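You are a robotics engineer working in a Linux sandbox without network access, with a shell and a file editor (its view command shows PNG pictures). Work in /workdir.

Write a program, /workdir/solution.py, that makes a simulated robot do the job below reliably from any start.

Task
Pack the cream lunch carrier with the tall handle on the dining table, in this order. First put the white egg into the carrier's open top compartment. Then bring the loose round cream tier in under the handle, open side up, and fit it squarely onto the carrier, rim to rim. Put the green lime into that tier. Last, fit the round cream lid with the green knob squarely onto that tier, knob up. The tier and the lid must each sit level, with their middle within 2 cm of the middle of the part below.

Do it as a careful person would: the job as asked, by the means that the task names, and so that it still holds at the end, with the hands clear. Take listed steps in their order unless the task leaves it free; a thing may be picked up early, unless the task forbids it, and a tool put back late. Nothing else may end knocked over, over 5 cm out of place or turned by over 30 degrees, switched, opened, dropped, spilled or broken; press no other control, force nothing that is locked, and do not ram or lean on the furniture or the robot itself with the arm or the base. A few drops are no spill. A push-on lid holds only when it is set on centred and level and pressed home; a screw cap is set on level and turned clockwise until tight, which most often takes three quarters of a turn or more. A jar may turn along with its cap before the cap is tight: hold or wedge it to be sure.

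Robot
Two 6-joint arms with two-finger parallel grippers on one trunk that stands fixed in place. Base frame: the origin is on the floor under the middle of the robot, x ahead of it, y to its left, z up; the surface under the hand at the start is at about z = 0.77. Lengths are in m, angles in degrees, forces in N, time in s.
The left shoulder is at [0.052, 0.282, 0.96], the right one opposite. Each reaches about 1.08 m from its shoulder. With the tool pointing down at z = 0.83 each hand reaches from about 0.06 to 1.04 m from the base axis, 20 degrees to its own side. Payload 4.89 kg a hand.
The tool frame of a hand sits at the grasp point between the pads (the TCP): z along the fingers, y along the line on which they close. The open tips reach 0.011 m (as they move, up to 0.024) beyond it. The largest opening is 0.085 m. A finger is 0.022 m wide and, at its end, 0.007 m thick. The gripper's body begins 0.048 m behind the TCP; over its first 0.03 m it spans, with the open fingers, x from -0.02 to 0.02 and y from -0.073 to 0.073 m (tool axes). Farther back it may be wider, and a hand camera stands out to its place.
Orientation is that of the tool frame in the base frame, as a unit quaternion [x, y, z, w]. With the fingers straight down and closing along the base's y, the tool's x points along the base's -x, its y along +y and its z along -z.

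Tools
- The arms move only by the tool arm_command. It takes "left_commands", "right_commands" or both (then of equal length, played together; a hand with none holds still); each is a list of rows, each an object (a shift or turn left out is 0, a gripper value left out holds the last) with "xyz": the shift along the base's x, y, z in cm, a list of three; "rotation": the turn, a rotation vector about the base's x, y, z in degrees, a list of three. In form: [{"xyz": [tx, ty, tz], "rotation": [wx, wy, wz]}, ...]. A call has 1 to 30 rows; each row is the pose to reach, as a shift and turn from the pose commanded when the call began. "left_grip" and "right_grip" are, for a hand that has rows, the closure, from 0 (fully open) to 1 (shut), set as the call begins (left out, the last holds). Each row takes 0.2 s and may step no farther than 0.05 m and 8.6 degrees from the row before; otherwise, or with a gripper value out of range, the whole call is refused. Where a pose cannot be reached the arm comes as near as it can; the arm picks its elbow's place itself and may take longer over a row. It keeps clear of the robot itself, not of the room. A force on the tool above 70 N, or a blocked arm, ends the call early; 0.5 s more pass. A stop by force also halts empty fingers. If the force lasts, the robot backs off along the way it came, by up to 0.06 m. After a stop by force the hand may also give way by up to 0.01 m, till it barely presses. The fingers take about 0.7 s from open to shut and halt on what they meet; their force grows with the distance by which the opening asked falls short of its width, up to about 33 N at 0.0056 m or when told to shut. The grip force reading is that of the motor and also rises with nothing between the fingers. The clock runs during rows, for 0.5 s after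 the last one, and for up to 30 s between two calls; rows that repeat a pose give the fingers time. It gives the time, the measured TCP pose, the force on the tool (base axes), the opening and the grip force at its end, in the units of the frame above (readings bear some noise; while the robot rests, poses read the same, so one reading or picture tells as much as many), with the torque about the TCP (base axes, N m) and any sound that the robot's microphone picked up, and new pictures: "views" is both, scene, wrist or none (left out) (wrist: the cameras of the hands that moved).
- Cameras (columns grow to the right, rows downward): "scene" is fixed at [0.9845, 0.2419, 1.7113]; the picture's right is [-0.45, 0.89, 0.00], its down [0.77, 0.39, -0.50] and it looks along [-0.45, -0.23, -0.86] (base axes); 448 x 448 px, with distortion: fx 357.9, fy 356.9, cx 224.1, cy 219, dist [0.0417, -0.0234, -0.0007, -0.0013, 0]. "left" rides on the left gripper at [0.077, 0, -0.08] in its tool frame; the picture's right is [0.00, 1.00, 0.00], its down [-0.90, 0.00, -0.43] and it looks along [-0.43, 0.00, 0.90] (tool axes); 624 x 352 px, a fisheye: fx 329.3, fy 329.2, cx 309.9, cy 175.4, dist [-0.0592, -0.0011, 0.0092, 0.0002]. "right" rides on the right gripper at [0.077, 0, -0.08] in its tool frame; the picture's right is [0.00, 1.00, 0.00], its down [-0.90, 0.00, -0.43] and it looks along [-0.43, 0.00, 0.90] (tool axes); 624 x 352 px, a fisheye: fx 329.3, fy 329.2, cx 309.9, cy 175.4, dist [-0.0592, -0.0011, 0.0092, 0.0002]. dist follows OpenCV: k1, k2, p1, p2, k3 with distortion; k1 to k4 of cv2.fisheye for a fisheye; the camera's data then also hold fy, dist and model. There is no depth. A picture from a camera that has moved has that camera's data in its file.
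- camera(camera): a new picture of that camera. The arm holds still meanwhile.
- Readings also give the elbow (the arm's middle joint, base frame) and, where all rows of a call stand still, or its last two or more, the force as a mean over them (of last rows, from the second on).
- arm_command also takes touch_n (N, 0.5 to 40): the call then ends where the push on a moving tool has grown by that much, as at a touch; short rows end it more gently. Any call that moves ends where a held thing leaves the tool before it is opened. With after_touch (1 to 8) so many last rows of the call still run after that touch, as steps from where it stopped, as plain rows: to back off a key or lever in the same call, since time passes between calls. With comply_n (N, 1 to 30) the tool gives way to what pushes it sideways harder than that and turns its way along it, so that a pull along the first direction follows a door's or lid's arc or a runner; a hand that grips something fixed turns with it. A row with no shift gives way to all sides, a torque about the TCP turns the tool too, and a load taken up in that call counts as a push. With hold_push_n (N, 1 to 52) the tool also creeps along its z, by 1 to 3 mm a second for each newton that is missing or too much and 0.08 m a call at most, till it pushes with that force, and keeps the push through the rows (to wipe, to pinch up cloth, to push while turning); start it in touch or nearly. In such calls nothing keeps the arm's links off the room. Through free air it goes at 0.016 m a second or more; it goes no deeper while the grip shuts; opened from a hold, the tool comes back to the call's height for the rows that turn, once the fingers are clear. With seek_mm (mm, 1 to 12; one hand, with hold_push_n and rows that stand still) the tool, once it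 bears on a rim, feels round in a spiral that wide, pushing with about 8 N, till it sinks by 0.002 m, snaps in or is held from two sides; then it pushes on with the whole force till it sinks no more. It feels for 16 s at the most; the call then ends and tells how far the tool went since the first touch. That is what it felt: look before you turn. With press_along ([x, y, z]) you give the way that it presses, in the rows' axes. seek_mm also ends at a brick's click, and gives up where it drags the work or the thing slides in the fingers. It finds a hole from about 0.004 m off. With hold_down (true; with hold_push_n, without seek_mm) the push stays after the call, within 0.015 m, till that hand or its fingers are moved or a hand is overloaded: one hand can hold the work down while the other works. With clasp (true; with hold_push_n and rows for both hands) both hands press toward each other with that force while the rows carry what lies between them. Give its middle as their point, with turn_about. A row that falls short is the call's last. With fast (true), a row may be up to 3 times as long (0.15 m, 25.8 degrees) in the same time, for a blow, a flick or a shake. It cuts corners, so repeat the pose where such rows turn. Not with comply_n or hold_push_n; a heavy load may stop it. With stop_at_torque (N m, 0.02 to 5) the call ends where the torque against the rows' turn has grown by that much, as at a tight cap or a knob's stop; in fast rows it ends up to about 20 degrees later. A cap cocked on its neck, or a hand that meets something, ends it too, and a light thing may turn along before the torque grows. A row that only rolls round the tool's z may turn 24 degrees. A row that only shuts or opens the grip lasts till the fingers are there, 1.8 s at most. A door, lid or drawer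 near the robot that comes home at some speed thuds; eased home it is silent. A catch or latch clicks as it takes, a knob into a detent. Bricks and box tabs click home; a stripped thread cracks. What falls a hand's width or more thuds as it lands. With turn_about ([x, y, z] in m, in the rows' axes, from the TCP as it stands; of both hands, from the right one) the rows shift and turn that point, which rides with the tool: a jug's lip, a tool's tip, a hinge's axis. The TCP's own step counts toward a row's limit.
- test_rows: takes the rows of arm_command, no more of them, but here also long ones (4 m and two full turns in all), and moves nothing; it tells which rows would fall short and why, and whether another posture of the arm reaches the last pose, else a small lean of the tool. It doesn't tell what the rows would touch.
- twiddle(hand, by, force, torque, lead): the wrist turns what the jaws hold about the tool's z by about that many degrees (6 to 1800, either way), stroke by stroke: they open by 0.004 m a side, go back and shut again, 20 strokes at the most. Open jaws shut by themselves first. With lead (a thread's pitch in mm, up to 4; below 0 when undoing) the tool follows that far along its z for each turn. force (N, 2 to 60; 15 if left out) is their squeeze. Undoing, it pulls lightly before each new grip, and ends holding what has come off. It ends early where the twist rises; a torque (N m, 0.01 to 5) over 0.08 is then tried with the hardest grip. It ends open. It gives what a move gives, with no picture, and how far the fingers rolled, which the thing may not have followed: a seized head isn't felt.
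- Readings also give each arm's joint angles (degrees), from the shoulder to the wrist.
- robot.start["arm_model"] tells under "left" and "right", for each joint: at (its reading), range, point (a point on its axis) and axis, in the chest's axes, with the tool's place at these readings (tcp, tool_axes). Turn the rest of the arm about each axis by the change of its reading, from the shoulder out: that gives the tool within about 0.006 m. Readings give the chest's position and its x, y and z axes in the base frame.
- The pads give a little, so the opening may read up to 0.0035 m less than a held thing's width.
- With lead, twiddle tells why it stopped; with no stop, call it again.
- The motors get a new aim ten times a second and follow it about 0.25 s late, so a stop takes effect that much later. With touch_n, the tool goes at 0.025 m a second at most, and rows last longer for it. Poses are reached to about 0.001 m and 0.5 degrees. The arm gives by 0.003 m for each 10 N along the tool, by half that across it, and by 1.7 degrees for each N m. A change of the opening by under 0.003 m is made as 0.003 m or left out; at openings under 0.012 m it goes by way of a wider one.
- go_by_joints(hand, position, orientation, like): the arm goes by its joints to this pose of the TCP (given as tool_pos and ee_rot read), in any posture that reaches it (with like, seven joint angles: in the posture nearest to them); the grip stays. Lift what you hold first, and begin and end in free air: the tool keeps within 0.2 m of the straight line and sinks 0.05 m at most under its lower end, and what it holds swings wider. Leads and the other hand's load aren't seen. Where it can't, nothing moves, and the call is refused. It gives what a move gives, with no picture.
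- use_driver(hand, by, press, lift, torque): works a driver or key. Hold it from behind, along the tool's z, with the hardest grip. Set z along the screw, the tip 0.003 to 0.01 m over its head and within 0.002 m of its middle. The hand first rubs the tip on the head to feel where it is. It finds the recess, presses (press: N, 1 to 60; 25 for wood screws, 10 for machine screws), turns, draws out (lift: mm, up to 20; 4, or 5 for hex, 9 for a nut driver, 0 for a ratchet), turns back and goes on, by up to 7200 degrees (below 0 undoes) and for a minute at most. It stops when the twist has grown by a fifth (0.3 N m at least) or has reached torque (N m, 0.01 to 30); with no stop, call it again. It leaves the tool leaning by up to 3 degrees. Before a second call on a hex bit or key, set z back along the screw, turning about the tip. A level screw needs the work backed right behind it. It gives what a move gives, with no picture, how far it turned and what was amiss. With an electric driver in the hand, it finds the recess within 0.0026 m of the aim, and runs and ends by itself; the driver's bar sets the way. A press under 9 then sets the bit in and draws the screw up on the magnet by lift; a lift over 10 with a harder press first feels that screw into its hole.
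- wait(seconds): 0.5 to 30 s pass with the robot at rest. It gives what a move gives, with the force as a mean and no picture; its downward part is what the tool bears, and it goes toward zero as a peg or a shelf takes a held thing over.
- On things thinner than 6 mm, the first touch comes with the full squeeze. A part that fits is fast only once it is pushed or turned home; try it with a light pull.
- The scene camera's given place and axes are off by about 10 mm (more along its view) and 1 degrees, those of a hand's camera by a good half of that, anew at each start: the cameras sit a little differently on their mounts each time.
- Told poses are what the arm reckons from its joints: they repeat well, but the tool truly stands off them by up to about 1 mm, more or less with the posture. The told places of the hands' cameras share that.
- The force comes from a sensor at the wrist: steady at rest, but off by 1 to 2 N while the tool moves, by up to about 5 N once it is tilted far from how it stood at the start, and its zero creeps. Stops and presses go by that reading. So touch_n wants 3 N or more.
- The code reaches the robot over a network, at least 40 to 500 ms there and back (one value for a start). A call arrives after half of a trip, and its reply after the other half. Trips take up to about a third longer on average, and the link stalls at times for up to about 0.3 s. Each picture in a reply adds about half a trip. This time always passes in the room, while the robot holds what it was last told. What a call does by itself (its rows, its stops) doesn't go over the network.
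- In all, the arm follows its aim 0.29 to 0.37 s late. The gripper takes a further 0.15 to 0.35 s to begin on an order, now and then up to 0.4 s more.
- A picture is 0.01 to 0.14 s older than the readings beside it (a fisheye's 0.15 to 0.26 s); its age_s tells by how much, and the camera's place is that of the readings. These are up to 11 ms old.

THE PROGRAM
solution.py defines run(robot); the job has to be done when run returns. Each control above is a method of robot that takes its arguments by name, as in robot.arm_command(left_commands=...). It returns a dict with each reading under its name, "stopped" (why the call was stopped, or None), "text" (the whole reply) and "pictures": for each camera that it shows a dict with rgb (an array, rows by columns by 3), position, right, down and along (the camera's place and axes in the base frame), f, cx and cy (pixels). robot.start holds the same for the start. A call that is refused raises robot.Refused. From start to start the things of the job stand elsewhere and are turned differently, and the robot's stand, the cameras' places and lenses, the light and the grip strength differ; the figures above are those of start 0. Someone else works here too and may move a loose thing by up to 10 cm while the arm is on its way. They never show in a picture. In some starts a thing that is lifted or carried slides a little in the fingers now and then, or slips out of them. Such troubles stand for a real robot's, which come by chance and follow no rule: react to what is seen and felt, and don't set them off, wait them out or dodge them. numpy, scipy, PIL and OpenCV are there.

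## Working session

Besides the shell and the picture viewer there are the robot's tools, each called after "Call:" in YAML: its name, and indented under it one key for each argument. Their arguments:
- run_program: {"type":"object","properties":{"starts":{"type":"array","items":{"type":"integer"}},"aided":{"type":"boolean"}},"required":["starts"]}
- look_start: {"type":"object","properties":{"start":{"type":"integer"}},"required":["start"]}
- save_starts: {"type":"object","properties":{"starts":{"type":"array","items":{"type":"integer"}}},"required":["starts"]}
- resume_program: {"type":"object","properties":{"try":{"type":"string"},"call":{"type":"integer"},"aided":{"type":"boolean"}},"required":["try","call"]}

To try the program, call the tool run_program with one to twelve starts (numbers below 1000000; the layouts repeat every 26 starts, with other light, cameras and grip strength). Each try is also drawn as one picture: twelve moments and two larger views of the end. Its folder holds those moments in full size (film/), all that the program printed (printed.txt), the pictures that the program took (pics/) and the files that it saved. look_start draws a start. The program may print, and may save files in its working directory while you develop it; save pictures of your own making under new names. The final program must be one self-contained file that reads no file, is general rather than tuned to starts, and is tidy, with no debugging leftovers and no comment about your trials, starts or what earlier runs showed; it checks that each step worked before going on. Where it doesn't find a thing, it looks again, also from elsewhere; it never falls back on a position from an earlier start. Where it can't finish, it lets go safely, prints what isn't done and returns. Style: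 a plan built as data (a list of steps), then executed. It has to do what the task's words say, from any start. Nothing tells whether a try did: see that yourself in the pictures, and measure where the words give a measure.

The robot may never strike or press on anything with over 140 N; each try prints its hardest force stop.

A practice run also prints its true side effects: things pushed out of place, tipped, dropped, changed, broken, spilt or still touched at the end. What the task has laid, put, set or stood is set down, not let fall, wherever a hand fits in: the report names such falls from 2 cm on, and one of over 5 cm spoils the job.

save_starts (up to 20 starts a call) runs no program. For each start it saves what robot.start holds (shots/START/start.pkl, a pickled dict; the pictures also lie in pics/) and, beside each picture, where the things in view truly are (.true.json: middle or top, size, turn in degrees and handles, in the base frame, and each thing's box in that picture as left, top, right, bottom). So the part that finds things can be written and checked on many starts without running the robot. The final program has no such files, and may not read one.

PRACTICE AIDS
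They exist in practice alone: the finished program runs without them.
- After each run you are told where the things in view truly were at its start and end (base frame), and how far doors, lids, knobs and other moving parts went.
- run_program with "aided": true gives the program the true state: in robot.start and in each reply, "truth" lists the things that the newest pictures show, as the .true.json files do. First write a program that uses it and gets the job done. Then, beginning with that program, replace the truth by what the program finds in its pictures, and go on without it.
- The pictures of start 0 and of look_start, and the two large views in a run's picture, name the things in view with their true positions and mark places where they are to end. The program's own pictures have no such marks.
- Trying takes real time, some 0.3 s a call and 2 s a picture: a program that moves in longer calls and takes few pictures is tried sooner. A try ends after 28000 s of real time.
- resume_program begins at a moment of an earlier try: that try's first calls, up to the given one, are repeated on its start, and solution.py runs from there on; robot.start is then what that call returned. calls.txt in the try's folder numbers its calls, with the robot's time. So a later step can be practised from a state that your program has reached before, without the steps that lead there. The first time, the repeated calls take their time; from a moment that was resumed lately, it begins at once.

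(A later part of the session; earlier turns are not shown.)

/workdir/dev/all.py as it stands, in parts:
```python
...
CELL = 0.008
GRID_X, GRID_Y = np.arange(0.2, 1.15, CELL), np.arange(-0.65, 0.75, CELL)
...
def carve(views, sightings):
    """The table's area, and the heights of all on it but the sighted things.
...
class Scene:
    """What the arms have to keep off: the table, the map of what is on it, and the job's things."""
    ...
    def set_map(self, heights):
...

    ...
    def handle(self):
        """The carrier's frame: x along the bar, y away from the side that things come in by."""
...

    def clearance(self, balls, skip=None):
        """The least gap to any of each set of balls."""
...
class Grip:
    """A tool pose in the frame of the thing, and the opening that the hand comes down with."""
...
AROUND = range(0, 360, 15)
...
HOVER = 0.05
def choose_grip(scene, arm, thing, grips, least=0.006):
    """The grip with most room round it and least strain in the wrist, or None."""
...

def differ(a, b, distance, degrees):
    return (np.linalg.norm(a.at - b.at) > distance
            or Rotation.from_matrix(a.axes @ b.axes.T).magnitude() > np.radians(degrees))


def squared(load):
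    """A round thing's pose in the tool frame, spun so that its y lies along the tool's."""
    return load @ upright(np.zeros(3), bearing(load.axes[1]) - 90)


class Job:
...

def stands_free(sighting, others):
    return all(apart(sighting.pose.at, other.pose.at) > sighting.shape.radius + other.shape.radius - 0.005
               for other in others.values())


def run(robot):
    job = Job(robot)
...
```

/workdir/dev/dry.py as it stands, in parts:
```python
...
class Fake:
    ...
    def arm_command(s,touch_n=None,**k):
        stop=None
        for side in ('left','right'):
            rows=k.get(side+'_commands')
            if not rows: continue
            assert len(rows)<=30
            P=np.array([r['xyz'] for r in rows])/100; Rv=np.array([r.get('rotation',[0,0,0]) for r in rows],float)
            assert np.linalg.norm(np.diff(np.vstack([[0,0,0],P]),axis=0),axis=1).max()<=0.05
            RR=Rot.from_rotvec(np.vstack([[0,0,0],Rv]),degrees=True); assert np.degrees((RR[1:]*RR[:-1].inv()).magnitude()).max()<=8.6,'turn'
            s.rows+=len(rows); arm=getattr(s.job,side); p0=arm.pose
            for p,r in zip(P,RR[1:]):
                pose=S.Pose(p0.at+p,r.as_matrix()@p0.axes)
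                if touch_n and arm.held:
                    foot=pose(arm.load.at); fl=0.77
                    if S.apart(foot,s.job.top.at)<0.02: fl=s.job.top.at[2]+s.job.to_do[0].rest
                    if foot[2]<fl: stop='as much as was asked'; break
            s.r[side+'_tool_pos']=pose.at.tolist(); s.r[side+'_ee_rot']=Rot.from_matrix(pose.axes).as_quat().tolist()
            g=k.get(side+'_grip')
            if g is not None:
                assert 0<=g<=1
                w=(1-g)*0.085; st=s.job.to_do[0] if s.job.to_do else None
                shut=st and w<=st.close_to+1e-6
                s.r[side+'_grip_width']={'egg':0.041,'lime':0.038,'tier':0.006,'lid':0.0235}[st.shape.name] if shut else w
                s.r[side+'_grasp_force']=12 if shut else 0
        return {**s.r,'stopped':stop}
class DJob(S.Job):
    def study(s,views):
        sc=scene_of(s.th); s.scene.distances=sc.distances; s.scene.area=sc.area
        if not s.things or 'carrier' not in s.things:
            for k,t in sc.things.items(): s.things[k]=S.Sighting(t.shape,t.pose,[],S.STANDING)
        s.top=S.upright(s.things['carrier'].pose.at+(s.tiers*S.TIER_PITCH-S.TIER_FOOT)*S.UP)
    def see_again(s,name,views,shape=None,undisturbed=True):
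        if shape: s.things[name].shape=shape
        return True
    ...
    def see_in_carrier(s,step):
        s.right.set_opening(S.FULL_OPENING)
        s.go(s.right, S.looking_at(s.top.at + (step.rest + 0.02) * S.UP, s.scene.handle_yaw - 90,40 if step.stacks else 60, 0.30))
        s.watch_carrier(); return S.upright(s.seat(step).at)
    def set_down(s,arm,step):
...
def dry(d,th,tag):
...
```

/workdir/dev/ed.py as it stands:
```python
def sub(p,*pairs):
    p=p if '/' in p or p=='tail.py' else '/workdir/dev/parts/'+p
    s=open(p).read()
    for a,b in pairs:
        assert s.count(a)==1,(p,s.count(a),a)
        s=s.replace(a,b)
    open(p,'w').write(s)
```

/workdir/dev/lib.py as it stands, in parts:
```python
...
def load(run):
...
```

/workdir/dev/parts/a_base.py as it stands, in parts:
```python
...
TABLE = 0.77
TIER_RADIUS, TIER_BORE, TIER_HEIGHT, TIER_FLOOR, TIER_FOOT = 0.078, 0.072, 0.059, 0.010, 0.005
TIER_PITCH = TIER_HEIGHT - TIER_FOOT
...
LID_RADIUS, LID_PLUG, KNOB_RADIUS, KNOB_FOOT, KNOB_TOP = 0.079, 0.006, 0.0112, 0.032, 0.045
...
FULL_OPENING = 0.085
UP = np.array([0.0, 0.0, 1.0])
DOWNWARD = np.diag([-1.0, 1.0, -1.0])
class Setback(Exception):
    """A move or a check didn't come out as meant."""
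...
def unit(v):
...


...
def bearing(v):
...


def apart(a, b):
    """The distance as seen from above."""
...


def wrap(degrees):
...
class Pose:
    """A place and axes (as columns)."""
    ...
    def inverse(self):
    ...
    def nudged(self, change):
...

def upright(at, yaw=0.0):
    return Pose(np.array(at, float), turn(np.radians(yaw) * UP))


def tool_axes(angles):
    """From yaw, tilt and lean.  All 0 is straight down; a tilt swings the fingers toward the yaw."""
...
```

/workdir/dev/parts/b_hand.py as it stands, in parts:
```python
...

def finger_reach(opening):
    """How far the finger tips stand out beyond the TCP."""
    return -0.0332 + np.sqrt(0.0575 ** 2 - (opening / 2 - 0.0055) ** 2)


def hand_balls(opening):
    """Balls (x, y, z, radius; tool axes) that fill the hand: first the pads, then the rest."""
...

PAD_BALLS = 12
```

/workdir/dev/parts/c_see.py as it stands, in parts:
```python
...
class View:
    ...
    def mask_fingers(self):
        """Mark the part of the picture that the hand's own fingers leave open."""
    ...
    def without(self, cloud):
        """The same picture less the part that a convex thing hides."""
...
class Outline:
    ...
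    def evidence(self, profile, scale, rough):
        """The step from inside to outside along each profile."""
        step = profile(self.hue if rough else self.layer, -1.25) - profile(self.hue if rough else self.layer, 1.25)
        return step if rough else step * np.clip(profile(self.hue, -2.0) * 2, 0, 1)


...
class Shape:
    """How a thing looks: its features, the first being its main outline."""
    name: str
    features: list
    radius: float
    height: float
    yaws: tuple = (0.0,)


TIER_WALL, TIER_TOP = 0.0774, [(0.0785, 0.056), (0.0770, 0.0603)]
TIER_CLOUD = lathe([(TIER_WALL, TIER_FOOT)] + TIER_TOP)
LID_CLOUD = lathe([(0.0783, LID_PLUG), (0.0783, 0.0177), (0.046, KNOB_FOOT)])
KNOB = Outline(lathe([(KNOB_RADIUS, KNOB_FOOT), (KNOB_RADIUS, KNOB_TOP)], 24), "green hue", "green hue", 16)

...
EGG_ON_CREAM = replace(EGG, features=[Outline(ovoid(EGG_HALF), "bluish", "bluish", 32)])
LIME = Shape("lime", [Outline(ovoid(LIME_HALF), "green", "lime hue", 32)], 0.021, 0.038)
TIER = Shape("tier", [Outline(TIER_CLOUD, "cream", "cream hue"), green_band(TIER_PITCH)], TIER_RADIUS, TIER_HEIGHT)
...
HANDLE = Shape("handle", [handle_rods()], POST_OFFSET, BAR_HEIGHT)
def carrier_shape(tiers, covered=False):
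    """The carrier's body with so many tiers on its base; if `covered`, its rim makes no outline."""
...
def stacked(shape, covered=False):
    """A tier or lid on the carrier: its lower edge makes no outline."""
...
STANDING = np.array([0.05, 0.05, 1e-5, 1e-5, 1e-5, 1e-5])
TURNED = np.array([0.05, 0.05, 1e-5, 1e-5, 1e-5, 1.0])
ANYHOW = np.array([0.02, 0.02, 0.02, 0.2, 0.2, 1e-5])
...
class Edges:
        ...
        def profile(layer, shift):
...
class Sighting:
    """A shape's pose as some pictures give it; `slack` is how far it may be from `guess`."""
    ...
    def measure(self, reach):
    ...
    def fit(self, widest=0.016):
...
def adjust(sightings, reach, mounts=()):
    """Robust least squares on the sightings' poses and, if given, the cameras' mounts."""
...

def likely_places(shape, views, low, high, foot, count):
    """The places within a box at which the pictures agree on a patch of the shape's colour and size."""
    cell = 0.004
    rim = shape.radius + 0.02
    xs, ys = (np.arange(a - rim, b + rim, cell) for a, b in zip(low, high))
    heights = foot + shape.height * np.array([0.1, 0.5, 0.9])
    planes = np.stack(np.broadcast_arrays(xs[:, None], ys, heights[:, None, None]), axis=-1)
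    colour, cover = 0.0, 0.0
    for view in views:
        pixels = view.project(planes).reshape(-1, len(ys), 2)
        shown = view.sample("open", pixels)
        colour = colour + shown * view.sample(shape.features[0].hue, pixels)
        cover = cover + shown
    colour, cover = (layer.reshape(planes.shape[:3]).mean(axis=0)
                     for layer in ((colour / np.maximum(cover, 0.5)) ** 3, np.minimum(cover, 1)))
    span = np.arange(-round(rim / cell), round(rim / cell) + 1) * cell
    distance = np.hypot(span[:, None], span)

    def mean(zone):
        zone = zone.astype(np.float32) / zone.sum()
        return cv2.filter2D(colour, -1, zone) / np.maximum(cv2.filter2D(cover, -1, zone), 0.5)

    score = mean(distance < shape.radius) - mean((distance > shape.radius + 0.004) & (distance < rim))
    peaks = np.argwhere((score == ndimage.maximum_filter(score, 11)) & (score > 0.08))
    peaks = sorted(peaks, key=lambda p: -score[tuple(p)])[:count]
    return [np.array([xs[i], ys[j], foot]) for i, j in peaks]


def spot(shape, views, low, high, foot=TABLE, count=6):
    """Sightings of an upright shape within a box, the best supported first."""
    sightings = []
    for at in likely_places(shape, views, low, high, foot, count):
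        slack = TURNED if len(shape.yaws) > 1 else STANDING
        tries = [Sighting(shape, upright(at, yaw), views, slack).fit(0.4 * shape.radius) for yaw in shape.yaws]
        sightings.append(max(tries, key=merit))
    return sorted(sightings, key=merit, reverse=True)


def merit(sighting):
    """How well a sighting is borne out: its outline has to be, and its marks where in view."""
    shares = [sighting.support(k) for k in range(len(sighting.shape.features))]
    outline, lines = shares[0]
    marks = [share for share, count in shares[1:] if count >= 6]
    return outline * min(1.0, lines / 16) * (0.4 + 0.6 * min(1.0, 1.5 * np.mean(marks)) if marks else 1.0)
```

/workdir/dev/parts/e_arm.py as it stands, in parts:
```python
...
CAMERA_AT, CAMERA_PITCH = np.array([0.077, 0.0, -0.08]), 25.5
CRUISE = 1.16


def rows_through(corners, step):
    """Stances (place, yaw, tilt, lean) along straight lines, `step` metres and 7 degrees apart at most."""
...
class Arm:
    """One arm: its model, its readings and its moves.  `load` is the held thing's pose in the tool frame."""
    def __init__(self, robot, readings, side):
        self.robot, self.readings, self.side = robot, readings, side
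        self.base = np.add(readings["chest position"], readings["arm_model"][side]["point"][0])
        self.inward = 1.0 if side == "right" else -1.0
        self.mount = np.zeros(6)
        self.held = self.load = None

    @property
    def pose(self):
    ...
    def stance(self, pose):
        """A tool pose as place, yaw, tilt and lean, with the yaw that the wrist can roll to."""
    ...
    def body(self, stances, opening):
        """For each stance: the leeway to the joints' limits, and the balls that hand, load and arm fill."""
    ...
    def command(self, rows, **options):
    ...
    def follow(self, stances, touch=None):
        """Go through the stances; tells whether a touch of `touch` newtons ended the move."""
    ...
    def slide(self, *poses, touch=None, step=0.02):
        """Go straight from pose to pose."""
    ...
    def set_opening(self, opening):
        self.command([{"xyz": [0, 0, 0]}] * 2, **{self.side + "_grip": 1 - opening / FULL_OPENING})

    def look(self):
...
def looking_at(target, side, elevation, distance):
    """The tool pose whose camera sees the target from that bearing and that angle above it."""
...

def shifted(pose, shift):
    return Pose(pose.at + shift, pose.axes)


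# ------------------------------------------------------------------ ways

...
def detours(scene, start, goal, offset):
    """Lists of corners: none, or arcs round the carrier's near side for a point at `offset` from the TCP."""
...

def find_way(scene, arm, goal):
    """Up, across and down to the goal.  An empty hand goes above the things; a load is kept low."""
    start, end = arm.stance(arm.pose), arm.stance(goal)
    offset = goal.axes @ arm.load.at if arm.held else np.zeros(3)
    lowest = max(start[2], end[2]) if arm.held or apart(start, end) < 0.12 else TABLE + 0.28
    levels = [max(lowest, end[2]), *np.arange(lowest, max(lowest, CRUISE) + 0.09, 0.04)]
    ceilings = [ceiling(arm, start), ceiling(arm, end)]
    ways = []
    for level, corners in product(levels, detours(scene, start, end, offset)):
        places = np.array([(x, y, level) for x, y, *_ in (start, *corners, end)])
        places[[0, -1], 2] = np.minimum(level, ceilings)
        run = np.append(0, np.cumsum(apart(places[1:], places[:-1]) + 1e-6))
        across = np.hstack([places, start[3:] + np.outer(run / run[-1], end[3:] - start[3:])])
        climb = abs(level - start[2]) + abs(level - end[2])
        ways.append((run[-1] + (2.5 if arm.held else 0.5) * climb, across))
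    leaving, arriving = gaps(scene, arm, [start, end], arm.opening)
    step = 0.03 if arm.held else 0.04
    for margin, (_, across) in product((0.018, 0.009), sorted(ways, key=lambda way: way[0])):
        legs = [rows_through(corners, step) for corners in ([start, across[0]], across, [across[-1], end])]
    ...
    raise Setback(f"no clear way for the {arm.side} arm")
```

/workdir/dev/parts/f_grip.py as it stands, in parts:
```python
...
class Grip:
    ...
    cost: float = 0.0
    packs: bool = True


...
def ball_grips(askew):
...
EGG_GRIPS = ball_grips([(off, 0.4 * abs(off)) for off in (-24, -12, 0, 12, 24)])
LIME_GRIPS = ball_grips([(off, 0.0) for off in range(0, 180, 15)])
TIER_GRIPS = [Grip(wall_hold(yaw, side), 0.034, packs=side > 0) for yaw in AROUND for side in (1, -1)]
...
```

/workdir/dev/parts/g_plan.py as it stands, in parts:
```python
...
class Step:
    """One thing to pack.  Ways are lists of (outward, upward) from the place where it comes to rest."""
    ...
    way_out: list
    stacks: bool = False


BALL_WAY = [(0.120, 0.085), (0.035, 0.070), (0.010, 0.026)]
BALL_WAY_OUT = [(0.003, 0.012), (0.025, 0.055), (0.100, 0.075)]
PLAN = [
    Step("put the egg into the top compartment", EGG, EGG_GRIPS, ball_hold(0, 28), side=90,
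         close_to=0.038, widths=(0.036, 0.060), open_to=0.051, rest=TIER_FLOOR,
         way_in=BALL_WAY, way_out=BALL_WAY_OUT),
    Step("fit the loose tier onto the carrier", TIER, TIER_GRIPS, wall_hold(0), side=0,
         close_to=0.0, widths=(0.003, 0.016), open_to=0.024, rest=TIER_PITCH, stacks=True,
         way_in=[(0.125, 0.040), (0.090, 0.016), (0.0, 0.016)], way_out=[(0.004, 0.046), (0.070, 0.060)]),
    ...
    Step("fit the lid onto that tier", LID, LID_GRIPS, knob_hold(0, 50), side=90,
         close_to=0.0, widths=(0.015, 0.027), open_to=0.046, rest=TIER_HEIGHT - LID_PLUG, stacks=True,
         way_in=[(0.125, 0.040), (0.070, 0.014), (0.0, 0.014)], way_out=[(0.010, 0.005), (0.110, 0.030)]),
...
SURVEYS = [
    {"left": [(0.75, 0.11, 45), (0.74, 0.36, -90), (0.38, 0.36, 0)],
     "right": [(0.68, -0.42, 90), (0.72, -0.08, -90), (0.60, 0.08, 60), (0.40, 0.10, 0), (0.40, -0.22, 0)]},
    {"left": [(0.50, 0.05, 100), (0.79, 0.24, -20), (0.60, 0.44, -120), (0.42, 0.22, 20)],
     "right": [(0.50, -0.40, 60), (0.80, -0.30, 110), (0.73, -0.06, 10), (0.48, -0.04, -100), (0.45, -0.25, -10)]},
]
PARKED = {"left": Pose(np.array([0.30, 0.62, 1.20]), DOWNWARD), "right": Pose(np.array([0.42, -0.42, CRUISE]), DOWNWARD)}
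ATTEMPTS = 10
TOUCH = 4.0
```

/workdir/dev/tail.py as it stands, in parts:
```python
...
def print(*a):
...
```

```bash
cd /workdir/dev && python3 - <<'EOF'
from ed import sub
sub('b_hand.py',
('''

PAD_BALLS = 12
''',''),
('''def finger_reach''','''PAD_BALLS = 12


def finger_reach'''))
sub('a_base.py',
('''def upright(at''','''def differ(a, b, distance, degrees):
    return (np.linalg.norm(a.at - b.at) > distance
            or Rotation.from_matrix(a.axes @ b.axes.T).magnitude() > np.radians(degrees))


def shifted(pose, shift):
    return Pose(pose.at + shift, pose.axes)


def upright(at'''))
sub('c_see.py',
('''    yaws: tuple = (0.0,)
''','''    yaws: tuple = (0.0,)

    @property
    def slack(self):
        """The ways in which it can lie otherwise than guessed, as long as it stands."""
        return TURNED if len(self.yaws) > 1 else STANDING
'''),
('''        slack = TURNED if len(shape.yaws) > 1 else STANDING
        tries = [Sighting(shape, upright(at, yaw), views, slack).fit(0.4 * shape.radius) for yaw in shape.yaws]
''','''        tries = [Sighting(shape, upright(at, yaw), views, shape.slack).fit(0.4 * shape.radius) for yaw in shape.yaws]
'''),
('''def spot(shape, views, low, high, foot=TABLE, count=6):
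    """Sightings of an upright shape within a box, the best supported first."""
    sightings = []
    for at in likely_places(shape, views, low, high, foot, count):
''','''def spot(shape, views, middle, reach, foot=TABLE):
    """Sightings of an upright shape round a point, the best supported first."""
    sightings = []
    for at in likely_places(shape, views, middle[:2] - reach, middle[:2] + reach, foot):
'''),
('def likely_places(shape, views, low, high, foot, count):','def likely_places(shape, views, low, high, foot, count=6):'),
('''        step = profile(self.hue if rough else self.layer, -1.25) - profile(self.hue if rough else self.layer, 1.25)
''','''        layer = self.hue if rough else self.layer
        step = profile(layer, -1.25) - profile(layer, 1.25)
'''),
('''def merit(sighting):''','''def stands_free(sighting, others):
    return all(apart(sighting.pose.at, other.pose.at) > sighting.shape.radius + other.shape.radius - 0.005
               for other in others)


def merit(sighting):'''))
sub('e_arm.py',
('''def shifted(pose, shift):
    return Pose(pose.at + shift, pose.axes)


''',''),
('''        self.held = self.load = None
''','''        self.held = self.load = None
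        self.parked = Pose(np.array(PARKED[side]), DOWNWARD)
'''),
('''CRUISE = 1.16
''','''CRUISE = 1.16
PARKED = {"left": (0.30, 0.62, 1.20), "right": (0.42, -0.42, CRUISE)}
'''),
('''        self.command([{"xyz": [0, 0, 0]}] * 2, **{self.side + "_grip": 1 - opening / FULL_OPENING})
''','''        self.command([{"xyz": [0, 0, 0]}] * 2, **{self.side + "_grip": max(0.0, 1 - opening / FULL_OPENING)})

    def holds(self, widths):
        return widths[0] < self.opening < widths[1] and self.squeeze > 3.0
'''),
('''def find_way(scene, arm, goal):
''','''def drawn_in(arm, stance):
    """Lists of corners: none, or one nearer to the shoulder where the arm is stretched far."""
    yield []
    if apart(stance[:3], arm.base) > 0.75:
        yield [stance[:3] + 0.15 * unit(arm.base - stance[:3])]


def find_way(scene, arm, goal):
'''),
('''    for level, corners in product(levels, detours(scene, start, end, offset)):
        places = np.array([(x, y, level) for x, y, *_ in (start, *corners, end)])
''','''    for level, first, arc, last in product(levels, drawn_in(arm, start), detours(scene, start, end, offset),
                                           drawn_in(arm, end)):
        places = np.array([(x, y, level) for x, y, *_ in (start, *first, *arc, *last, end)])
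'''))
sub('g_plan.py',
('''PARKED = {"left": Pose(np.array([0.30, 0.62, 1.20]), DOWNWARD), "right": Pose(np.array([0.42, -0.42, CRUISE]), DOWNWARD)}
''',''),
('''    stacks: bool = False
''','''    inside: Shape = None  # how it looks in a tier; None for the things that are stacked

    @property
    def stacks(self):
        return self.inside is None
'''),
('''rest=TIER_FLOOR,
         way_in=BALL_WAY, way_out=BALL_WAY_OUT),
    Step("fit the loose''','''rest=TIER_FLOOR, inside=EGG_ON_CREAM,
         way_in=BALL_WAY, way_out=BALL_WAY_OUT),
    Step("fit the loose'''),
('''rest=TIER_FLOOR,
         way_in=BALL_WAY, way_out=BALL_WAY_OUT),
    Step("fit the lid''','''rest=TIER_FLOOR, inside=LIME,
         way_in=BALL_WAY, way_out=BALL_WAY_OUT),
    Step("fit the lid'''),
('rest=TIER_PITCH, stacks=True,','rest=TIER_PITCH,'),
('rest=TIER_HEIGHT - LID_PLUG, stacks=True,','rest=TIER_HEIGHT - LID_PLUG,'))
EOF
cat > parts/h_job.py <<'EOF'
# ------------------------------------------------------------------ doing it

def squared(load):
    """A round thing's pose in the tool frame, spun so that its y lies along the tool's."""
    return load @ upright(np.zeros(3), bearing(load.axes[1]) - 90)


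class Job:
    """The right hand packs; the left one watches it, and hands on what the right one can't take."""

    def __init__(self, robot):
        readings = dict(robot.start)
        self.left, self.right = Arm(robot, readings, "left"), Arm(robot, readings, "right")
        self.scene = Scene()
        self.things = self.scene.things
        self.to_do = list(PLAN)
        self.tiers, self.top = 1, None  # how many tiers the carrier bears, and the pose of the topmost
        self.records = []               # the sightings that the cameras' mounts are worked out from
        self.tried = []                 # the grasps tried since the last survey
        self.surveys = self.misfits = 0

    # -------------------------------------------------------------- moving

    def go(self, arm, pose):
        if differ(arm.pose, pose, 0.002, 1.5):
            arm.follow(find_way(self.scene, arm, pose))

    def park(self, arm):
        self.go(arm, arm.parked)

    def feel(self, arm, step):
        """Check that the thing is still in the hand."""
        if not arm.holds(step.widths):
            arm.held = None
            raise Setback(f"the {step.shape.name} isn't in the hand")

    # -------------------------------------------------------------- seeing

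    def calibrate(self, sightings, reaches=(0.0035, 0.002)):
        """Refine these sightings together with all earlier ones and the cameras' mounts."""
        self.records += [s for s in sightings if s not in self.records]
        for reach in reaches:
            for sighting in sightings:
                sighting.measure(reach)
            adjust(self.records, reach, (self.left.mount, self.right.mount))

    def survey(self):
        """Look over the whole table with both hands, each time from the other set of stations."""
        stations = SURVEYS[self.surveys % len(SURVEYS)]
        self.surveys += 1
        self.tried.clear()
        if "carrier" not in self.things:
            for arm in (self.right, self.left):
                arm.slide(shifted(arm.pose, max(0.0, CRUISE - arm.pose.at[2]) * UP), step=0.04)
        views = []
        for arm, other in ((self.left, self.right), (self.right, self.left)):
            self.park(other)
            arm.set_opening(FULL_OPENING)
            for x, y, yaw in stations[arm.side]:
                with suppress(Setback):
                    self.go(arm, Pose(np.array([x, y, CRUISE]), tool_axes((yaw, 0, 0))))
                views.append(arm.look())
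        self.study(views)

    def study(self, views):
        """Find the things and map the rest.  The first time, the demands rise as the mounts become known."""
        shapes = [carrier_shape(self.tiers)] + [step.shape for step in self.to_do]
        earlier = list(self.records)
        for least in (0.55,) if earlier else (0.1, 0.4, 0.55):
            found = {}
            sightings = [s for shape in shapes for s in spot(shape, views, *WORKSPACE)]
            for s in sorted(sightings, key=merit, reverse=True):
                if s.shape.name not in found and merit(s) > least and stands_free(s, found.values()):
                    found[s.shape.name] = s
            self.records = list(earlier)
            self.calibrate(list(found.values()), [r for r in (0.012, 0.008) if least < 0.2] + [0.005, 0.0035, 0.002])
            for view in views:
                view.mask_fingers()
        if "carrier" not in found:
            self.records = earlier
            raise Setback("the carrier isn't seen")
        self.scene.area, heights = carve(views, found.values())
        self.scene.set_map(heights)
        self.things.clear()
        self.things.update(found)
        self.see_handle(views)
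        self.top = self.see_top(views)

    def see_handle(self, views):
        at = self.things["carrier"].pose.at
        slack = TURNED * (0.02, 0.02, 1, 1, 1, 1)
        best = max((Sighting(HANDLE, upright(at, yaw), views, slack).fit(0.008) for yaw in range(-80, 91, 10)),
                   key=merit)
        if merit(best) > 0.15:
            self.scene.handle_yaw = wrap(2 * best.pose.yaw) / 2

    def see_top(self, views, covered=False):
        """The pose of the carrier's topmost tier, which has some play."""
        guess = upright(self.things["carrier"].pose.at + (self.tiers * TIER_PITCH - TIER_FOOT) * UP)
        top = Sighting(stacked(TIER, covered), guess, views, STANDING).fit(0.008)
        return top.pose if merit(top) > 0.3 and apart(top.pose.at, guess.at) < 0.012 else guess

    def see_again(self, name, views, shape=None):
        """Find a thing where it was or else nearby, with a new shape if given.  Tells whether it is seen."""
        old = self.things[name]
        there = Sighting(shape or old.shape, old.pose, views, np.minimum(old.slack, 0.05)).fit(0.008)
        nearby = spot(there.shape, views, old.pose.at, 0.14) if merit(there) < 0.6 else []
        others = [thing for thing in self.things.values() if thing is not old]
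        new = max([there] + [s for s in nearby if stands_free(s, others)],
                  key=lambda s: merit(s) + 0.15 * (s is there))
        if merit(new) < 0.4:
            return False
        if old.views and not shape and not differ(new.pose, old.pose, 0.005, 15):
            old.views = old.views + views
            new = old
        self.things[name] = new
        if merit(new) > 0.6:
            self.calibrate([new])
        return True

    def watch_carrier(self, covered=False):
        """Pictures from both hands, with the carrier found anew in them."""
        was, arm = self.things["carrier"].pose.at, self.right
        target = was + (self.tiers * TIER_PITCH + 0.05) * UP
        for side, elevation, distance in WATCH_POSTS:
            with suppress(Setback):
                self.go(self.left, looking_at(target, self.scene.handle_yaw + side, elevation, distance))
            views = [self.left.look(), arm.look()]
            clear = list(views)
            if arm.held:
                clear[1] = views[1].without((arm.pose @ arm.load)(arm.held.features[0].cloud))
            if self.see_again("carrier", clear, carrier_shape(self.tiers, covered)):
                if apart(self.things["carrier"].pose.at, was) > 0.012:
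                    self.see_handle(clear)
                self.top = self.see_top(clear, covered)
                return views
        raise Setback("the carrier isn't seen")

    def see_load(self, arm, views):
        """Measure how a tier or lid lies in the fingers."""
        guess = arm.pose @ arm.load
        nudges = np.diag([0.006] * 3 + [0.12] * 3)[:5]
        best = max((Sighting(arm.held, guess.nudged(nudge), views, ANYHOW, guess).fit(0.008)
                    for nudge in (np.zeros(6), *nudges, *-nudges)), key=merit)
        if merit(best) > 0.35:
            arm.load = squared(arm.pose.inverse() @ best.pose)

    def see_in_carrier(self, step):
        """The thing's pose in or on the carrier, or None if it isn't seen there."""
        self.right.set_opening(FULL_OPENING)
        self.go(self.right, looking_at(self.top.at + (step.rest + 0.02) * UP, self.scene.handle_yaw - 90,
                                       40 if step.stacks else 60, 0.30))
        views = self.watch_carrier(covered=step.stacks)
        seat = upright(self.seat(step).at)
        if step.stacks:
            shifts = product((-0.015, 0, 0.015), np.arange(-0.06, 0.02, 0.015), [0])
            tries = [Sighting(stacked(step.shape), shifted(seat, self.scene.handle.axes @ shift), views, ANYHOW).fit()
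                     for shift in shifts]
        else:
            tries = [s for s in spot(step.inside, views, seat.at, 0.03, foot=seat.at[2])
                     if apart(s.pose.at, seat.at) < TIER_BORE - 0.015]
        best = max(tries, key=merit, default=None)
        return best.pose if best and merit(best) > 0.45 else None

    # -------------------------------------------------------------- taking and setting down

    def fetch(self, step):
        """Take the thing from the table; if it can't be taken as it has to go in, move it to a better place."""
        thing = self.things[step.shape.name]
        grips = [grip for grip in step.grips
                 if all(differ(thing.pose @ grip.pose, pose, 0.02, 20) for pose in self.tried)]
        for arm, other, choice in ((self.right, self.left, [grip for grip in grips if grip.packs]),
                                   (self.left, self.right, grips), (self.right, self.left, grips)):
            grip = choose_grip(self.scene, arm, thing, choice)
            if grip:
                self.tried.append(thing.pose @ grip.pose)
                self.park(other)
                self.take(arm, step, grip)
                if arm is self.left or not grip.packs:
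                    self.set_down(arm, step)
                return
        del self.things[step.shape.name]
        raise Setback(f"no hand can get at the {step.shape.name}")

    def aim(self, arm, name, grip):
        """Look at the thing once more, and give the tool's pose for the grip."""
        planned = self.things[name].pose @ grip.pose
        if not self.see_again(name, [arm.look()]):
            del self.things[name]
            raise Setback(f"the {name} isn't where it was")
        target = self.things[name].pose @ grip.pose
        if differ(target, planned, 0.012, 20):
            raise Setback(f"the {name} has moved")
        return target

    def take(self, arm, step, grip):
        name = step.shape.name
        arm.set_opening(grip.opening)
        self.go(arm, shifted(self.things[name].pose @ grip.pose, HOVER * UP))
        try:
            target = self.aim(arm, name, grip)
            if arm.slide(shifted(target, 0.9 * HOVER * UP), target, touch=TOUCH, step=0.005):
                raise Setback(f"the hand met something over the {name}")
            target = self.aim(arm, name, grip)
            if differ(target, arm.pose, 0.002, 10):
                arm.slide(target, touch=TOUCH)
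            self.close_on(arm, step, grip.pose)
            del self.things[name]
        finally:
            arm.slide(shifted(arm.pose, HOVER * UP), step=0.01)
        self.feel(arm, step)
        if step.stacks:
            self.see_load(arm, [arm.look()])

    def close_on(self, arm, step, hold):
        """Shut the fingers on the thing, or open them again if it isn't between them."""
        opening = arm.opening
        arm.set_opening(step.close_to)
        if arm.squeeze < 8.0 and not step.stacks:
            arm.set_opening(step.close_to - 0.003)
        if not arm.holds(step.widths):
            arm.set_opening(opening)
            raise Setback(f"the fingers missed the {step.shape.name}")
        arm.held, arm.load = step.shape, squared((hold if step.stacks else step.hold).inverse())

    def free_places(self, arm, step):
        """Poses for the load on the open table, where the right hand can take it; the nearest first."""
        inland = ndimage.distance_transform_edt(self.scene.area) * CELL > step.shape.radius + 0.05
        places = np.array([(GRID_X[i], GRID_Y[j], TABLE) for i, j in 5 * np.argwhere(inland[::5, ::5])]).reshape(-1, 3)
        balls = np.column_stack([places + 0.01 * UP, np.full(len(places), step.shape.radius)])
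        places = places[self.scene.clearance(balls[:, None]) > 0.05]
        holds = [Grip(upright(np.zeros(3), yaw) @ arm.load.inverse(), arm.opening) for yaw in AROUND]
        packing = [grip for grip in step.grips if grip.packs]
        for at in places[np.argsort(apart(places, arm.pose(arm.load.at)))]:
            thing = Sighting(step.shape, upright(at), [], step.shape.slack)
            hold = choose_grip(self.scene, arm, thing, holds, 0.025)
            if hold:
                thing.pose = thing.pose @ hold.pose @ arm.load
                if choose_grip(self.scene, self.right, thing, packing, 0.025):
                    yield thing

    def set_down(self, arm, step):
        """Stand the load on the table, feeling for the touch."""
        self.park(self.left if arm is self.right else self.right)
        for thing in islice(self.free_places(arm, step), 0, 24, 4):
            down = thing.pose @ arm.load.inverse()
            try:
                way = find_way(self.scene, arm, shifted(down, 1.5 * HOVER * UP))
            except Setback:
                continue
            arm.follow(way)
            self.feel(arm, step)
            arm.slide(shifted(down, -0.015 * UP), touch=TOUCH, step=0.004)
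            if arm.pose.at[2] < down.at[2] + 0.02:
                self.release(arm, step)
                self.things[step.shape.name] = thing
            arm.slide(shifted(arm.pose, HOVER * UP))
            if not arm.held:
                return
        raise Setback(f"no room to set the {step.shape.name} down")

    def release(self, arm, step):
        arm.set_opening(max(step.open_to, arm.opening + 0.008))
        arm.held = None

    # -------------------------------------------------------------- at the carrier

    def along(self, pose, way):
        return [shifted(pose, up * UP - out * self.scene.handle.axes[:, 1]) for out, up in way]

    def seat(self, step):
        return upright(self.top.at + step.rest * UP, self.scene.handle_yaw + step.side)

    def home(self, step):
        """The tool's pose with its load in place."""
        return self.seat(step) @ self.right.load.inverse()

    def line_up(self, step):
        """Bring the load to the carrier's side and measure both there."""
        arm = self.right
        for _ in range(3):
            self.go(arm, self.along(self.home(step), step.way_in)[0])
            self.feel(arm, step)
            views = self.watch_carrier()
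            if step.stacks:
                self.see_load(arm, views)
                if not self.fits_through(step):
                    self.set_down(arm, step)
                    raise Setback(f"the {step.shape.name} lay askew in the hand")
            if not differ(self.along(self.home(step), step.way_in)[0], arm.pose, 0.015, 6):
                return
        raise Setback(f"the {step.shape.name} can't be lined up")

    def fits_through(self, step):
        """Whether the hand, turned so that its load is level, still clears the handle."""
        arm, home = self.right, self.home(step)
        stances = rows_through([arm.stance(pose) for pose in self.along(home, step.way_in)], 0.01)
        hand = arm.body(stances, arm.opening)[1][:, PAD_BALLS:len(hand_balls(0.0))]
        return (not differ(home, self.seat(step) @ step.hold, 0.03, 20)
                and self.scene.clearance(hand, "carrier").min() > 0.003)

    def place(self, step):
        """Go in under the handle, lower the load till it touches, and let go if it is home."""
        arm, home = self.right, self.home(step)
        way = self.along(home, step.way_in)
        allowed = 0.024 if not step.stacks else 0.0028 if self.misfits < 2 else 0.012
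        try:
            if arm.slide(*way, touch=TOUCH + 1, step=0.005):
                raise Setback(f"the {step.shape.name} met something on the way in")
            touched = arm.slide(shifted(way[-1], (home.at[2] - 0.014 - way[-1].at[2]) * UP), touch=TOUCH, step=0.002)
            self.feel(arm, step)
            if not touched or arm.pose.at[2] > home.at[2] + allowed:
                self.misfits += 1
                raise Setback(f"the {step.shape.name} didn't settle")
        except Setback:
            self.back_out(step, way)
            raise
        self.let_go(step)

    def back_out(self, step, way):
        arm = self.right
        if arm.holds(step.widths):
            behind = [pose for pose in way if (arm.pose.at - pose.at) @ self.scene.handle.axes[:, 1] > -0.003]
            arm.slide(*reversed(behind or way[:1]), step=0.008)
        else:
            self.let_go(step)

    def let_go(self, step):
        self.release(self.right, step)
        self.right.slide(*self.along(self.right.pose, step.way_out), step=0.01)

    def take_back(self, step, pose):
        """Take a tier or lid that lies on the carrier, and draw it out from under the handle."""
        arm, seat = self.right, self.seat(step)
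        grip = pose @ upright(np.zeros(3), seat.yaw - pose.yaw) @ step.hold
        way = self.along(grip, step.way_out)
        arm.set_opening(step.open_to + 0.008)
        self.go(arm, way[-1])
        try:
            arm.slide(*reversed(way), grip, touch=TOUCH, step=0.005)
            self.close_on(arm, step, step.hold)
        except Setback:
            arm.slide(*way, step=0.01)
            raise
        self.back_out(step, self.along(self.home(step), step.way_in))

    def check(self, step):
        """Tells whether the thing is seen in its place; one that is stacked askew is taken up again."""
        pose = self.see_in_carrier(step)
        if pose is None or not step.stacks:
            return pose is not None
        seat = self.seat(step)
        if apart(pose.at, seat.at) < 0.010 and pose.tilt < 2.5 and pose.at[2] < seat.at[2] + 0.004:
            return True
        self.take_back(step, pose)
        raise Setback(f"the {step.shape.name} sat askew")

    # -------------------------------------------------------------- the steps

    def advance(self, step):
        """Do what the thing's state calls for; tells whether it is then seen in its place."""
        name = step.shape.name
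        for arm in (self.left, self.right):
            if arm.held:
                arm.set_opening(step.close_to)
                self.feel(arm, step)
        if self.left.held:
            self.set_down(self.left, step)
        if not self.right.held and name not in self.things:
            self.survey()
            if name not in self.things:
                return self.check(step)
        if not self.right.held:
            self.fetch(step)
        if not self.right.held:
            return False
        self.line_up(step)
        self.place(step)
        return self.check(step)

    def carry_out(self, step):
        """Work at a step until it is done or the attempts are used up; tells whether it is done."""
        self.misfits = 0
        for _ in range(ATTEMPTS):
            try:
                if self.advance(step):
                    self.to_do.remove(step)
                    if step.shape is TIER:
                        self.tiers, self.top = self.tiers + 1, self.seat(step)
                    return True
            except Setback as setback:
                print(f"Trying again to {step.words}: {setback}.")
        return False

    def finish(self):
        """Leave the hands empty and clear of everything, and tell what isn't done."""
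        for arm in (self.left, self.right):
            with suppress(Setback):
                if arm.held:
                    self.set_down(arm, self.to_do[0])
            with suppress(Setback):
                self.park(arm)
        for step in self.to_do:
            print(f"Not done: {step.words}.")


def run(robot):
    job = Job(robot)
    for step in PLAN:
        if not job.carry_out(step):
            break
    job.finish()
EOF
python3 - <<'EOF'
import sys; sys.path.insert(0,'/workdir/dev')
from ed import sub
sub('g_plan.py',
('''ATTEMPTS = 10
''','''# The middle of the area that is searched, and how far it reaches along x and y.
WORKSPACE = np.array([0.665, 0.025]), np.array([0.415, 0.575])
# Bearings from the handle, elevations and distances from which the left hand watches the carrier.
WATCH_POSTS = [(115, 35, 0.34), (140, 45, 0.36), (100, 45, 0.42)]
ATTEMPTS = 12
'''))
sub('/workdir/dev/dry.py',('def see_again(s,name,views,shape=None,undisturbed=True)','def see_again(s,name,views,shape=None)'),
("        s.watch_carrier(); return S.upright(s.seat(step).at)","        s.watch_carrier(); return S.upright(s.seat(step).at) if s.placed is step else None\n    placed=None\n    def let_go(s,step): super().let_go(step); s.placed=step"),
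("        if not s.things or 'carrier' not in s.things:\n            for k,t in sc.things.items(): s.things[k]=S.Sighting(t.shape,t.pose,[],S.STANDING)",
 "        for k,t in sc.things.items():\n            if k not in s.things and (k=='carrier' or k in [x.shape.name for x in s.to_do]): s.things[k]=S.Sighting(t.shape,t.pose,[],S.STANDING)"))
EOF
cd /workdir/dev; (for k in 0 1 2 5; do python3 dry.py $k; done) 2>&1 | grep -v 'OK [0-9]* [0-9]* \[\]' | grep -v "OK.*\['relay [a-z]* by left to \[[-0-9. ]*\]'\]"; awk 'length>120{print FILENAME": "FNR}' parts/*.py
```

```text
18 tie[0.49 0.41] lid[0.73 0.16] FAIL 2436 3 ['no hand can get at the egg.', 'put the egg into the top compartment.', 'fit the loose tier onto the carrier.', 'put the lime into that tier.', 'fit the lid onto that tier.']
22 tie[0.42 0.38] lid[0.64 0.1 ] FAIL 2435 3 ['no hand can get at the egg.', 'put the egg into the top compartment.', 'fit the loose tier onto the carrier.', 'put the lime into that tier.', 'fit the lid onto that tier.']
```

```bash
cd /workdir/dev && python3 - <<'EOF'
from ed import sub
sub('f_grip.py',
('''    packs: bool = True
''','''    packs: bool = True    # whether the thing can go into the carrier when held so
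    wider: float = 0.0    # how much wider the thing is here than at its usual grip
'''),
('''LIME_GRIPS =''','''EGG_GRIPS += [replace(grip, packs=False, wider=0.015) for grip in ball_grips([(off, 40.0) for off in (78, 90, 102)])
              if grip.opening > 0.07]
LIME_GRIPS ='''))
sub('h_job.py',
('self.close_on(arm, step, grip.pose)','self.close_on(arm, step, grip)'),
('''    def close_on(self, arm, step, hold):
        """Shut the fingers on the thing, or open them again if it isn't between them."""
        opening = arm.opening
        arm.set_opening(step.close_to)
        if arm.squeeze < 8.0 and not step.stacks:
            arm.set_opening(step.close_to - 0.003)
        if not arm.holds(step.widths):
            arm.set_opening(opening)
            raise Setback(f"the fingers missed the {step.shape.name}")
        arm.held, arm.load = step.shape, squared((hold if step.stacks else step.hold).inverse())
''','''    def close_on(self, arm, step, grip):
        """Shut the fingers on the thing, or open them again if it isn't between them."""
        arm.set_opening(step.close_to + grip.wider)
        if arm.squeeze < 8.0 and not step.stacks:
            arm.set_opening(step.close_to + grip.wider - 0.003)
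        if not arm.holds(step.widths):
            arm.set_opening(grip.opening)
            raise Setback(f"the fingers missed the {step.shape.name}")
        arm.held, arm.load = step.shape, squared((grip.pose if step.stacks else step.hold).inverse())
'''),
('''        grip = pose @ upright(np.zeros(3), seat.yaw - pose.yaw) @ step.hold
        way = self.along(grip, step.way_out)
        arm.set_opening(step.open_to + 0.008)
        self.go(arm, way[-1])
        try:
            arm.slide(*reversed(way), grip, touch=TOUCH, step=0.005)
            self.close_on(arm, step, step.hold)
''','''        grip = Grip(step.hold, step.open_to + 0.008)
        target = pose @ upright(np.zeros(3), seat.yaw - pose.yaw) @ grip.pose
        way = self.along(target, step.way_out)
        arm.set_opening(grip.opening)
        self.go(arm, way[-1])
        try:
            arm.slide(*reversed(way), target, touch=TOUCH, step=0.005)
            self.close_on(arm, step, grip)
'''))
sub('/workdir/dev/dry.py',("shut=st and w<=st.close_to+1e-6","shut=st and (w<=st.close_to+1e-6 or st.shape.name=='egg' and abs(w-0.053)<1e-6)"))
EOF
python3 dry.py 1 18; python3 dry.py 2 22; grep -n "take_stock\|_wrap(" tail.py | cut -c1-60
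```

```text
18 tie[0.49 0.41] lid[0.73 0.16] OK 1237 1 ['relay egg by left to [ 0.68 -0.09]']
22 tie[0.42 0.38] lid[0.64 0.1 ] OK 1232 1 ['relay egg by left to [ 0.68 -0.09]']
32:def _wrap(name, after):
43:_wrap('study', lambda j, r, v: '\n' + '\n'.join(f'      {
44:_wrap('see_handle', lambda j, r, v: f"yaw {j.scene.handle
45:_wrap('see_top', lambda j, r, *v: _err('comp' if j.tiers 
46:_wrap('see_again', lambda j, r, n, *a: f'{n} {r} {_err(n,
47:_wrap('see_load', lambda j, r, arm, v: f'{arm.held.name} 
48:_wrap('see_in_carrier', lambda j, r, st: f'{st.shape.name
49:_wrap('set_down', lambda j, r, arm, st: arm.side)
```

```bash
cd /workdir/dev && python3 - <<'EOF'
from ed import sub
sub('e_arm.py',
('''        self.command([{"xyz": [0, 0, 0]}] * 2, **{self.side + "_grip": max(0.0, 1 - opening / FULL_OPENING)})
''','''        self.command(STILL, **{self.side + "_grip": max(0.0, 1 - opening / FULL_OPENING)})
'''),
('''CRUISE = 1.16
''','''CRUISE = 1.16
STILL = [{"xyz": [0, 0, 0]}] * 2
'''))
sub('h_job.py',('''                arm.set_opening(step.close_to)
                self.feel(arm, step)
''','''                arm.command(STILL)
                self.feel(arm, step)
'''))
EOF
cat > faults.py <<'EOF'


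# ================= fault injection (development only)
_ONCE = set()
def _once(*key):
    new = key not in _ONCE; _ONCE.add(key); return new
if 'relay' in FAULT:
    _cg = choose_grip
    def choose_grip(scene, arm, thing, grips, least=0.006):
        if least == 0.006 and arm.side == 'right' and _once('relay', thing.shape.name): return None
        return _cg(scene, arm, thing, grips, least)
if 'setdown' in FAULT:
    _ft = Job.fits_through
    Job.fits_through = lambda j, st: False if _once('sd', st.shape.name) else _ft(j, st)
if 'askew' in FAULT:
    _place, _home = Job.place, Job.home
    def _p(j, st):
        if st.stacks and _once('askew', st.shape.name):
            k = int(abs(j.scene.handle.at[1]) * 20 + 0.5) % 3
            Job.home = lambda j, s: shifted(_home(j, s), np.array([0.0, (-0.014, -0.035, 0.012)[k], 0])); j.misfits = 2
            try: return _place(j, st)
            finally: Job.home = _home; j.misfits = 0
        return _place(j, st)
    Job.place = _p
if 'drop' in FAULT:
    _follow = Arm.follow
    def _f(arm, stances, touch=None):
        if arm.held and len(stances) > 12 and not touch and _once('drop', arm.held.name):
            _follow(arm, stances[:1]); arm.set_opening(0.07); arm.set_opening(0.0 if arm.held.radius > 0.05 else 0.037)
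            raise Setback('injected drop')
        return _follow(arm, stances, touch)
    Arm.follow = _f
EOF
cat > build.sh <<'EOF'
#!/bin/sh
cd /workdir/dev
cat parts/*.py > ../solution.py
[ "$1" = dev ] && cat tail.py >> ../solution.py
[ -n "$2" ] && echo "FAULT = '$2'" >> ../solution.py && cat faults.py >> ../solution.py
python3 -c "compile(open('../solution.py').read(),'s','exec')" && wc -l ../solution.py
EOF
./build.sh dev relay,askew
```

```text
1402 ../solution.py
```

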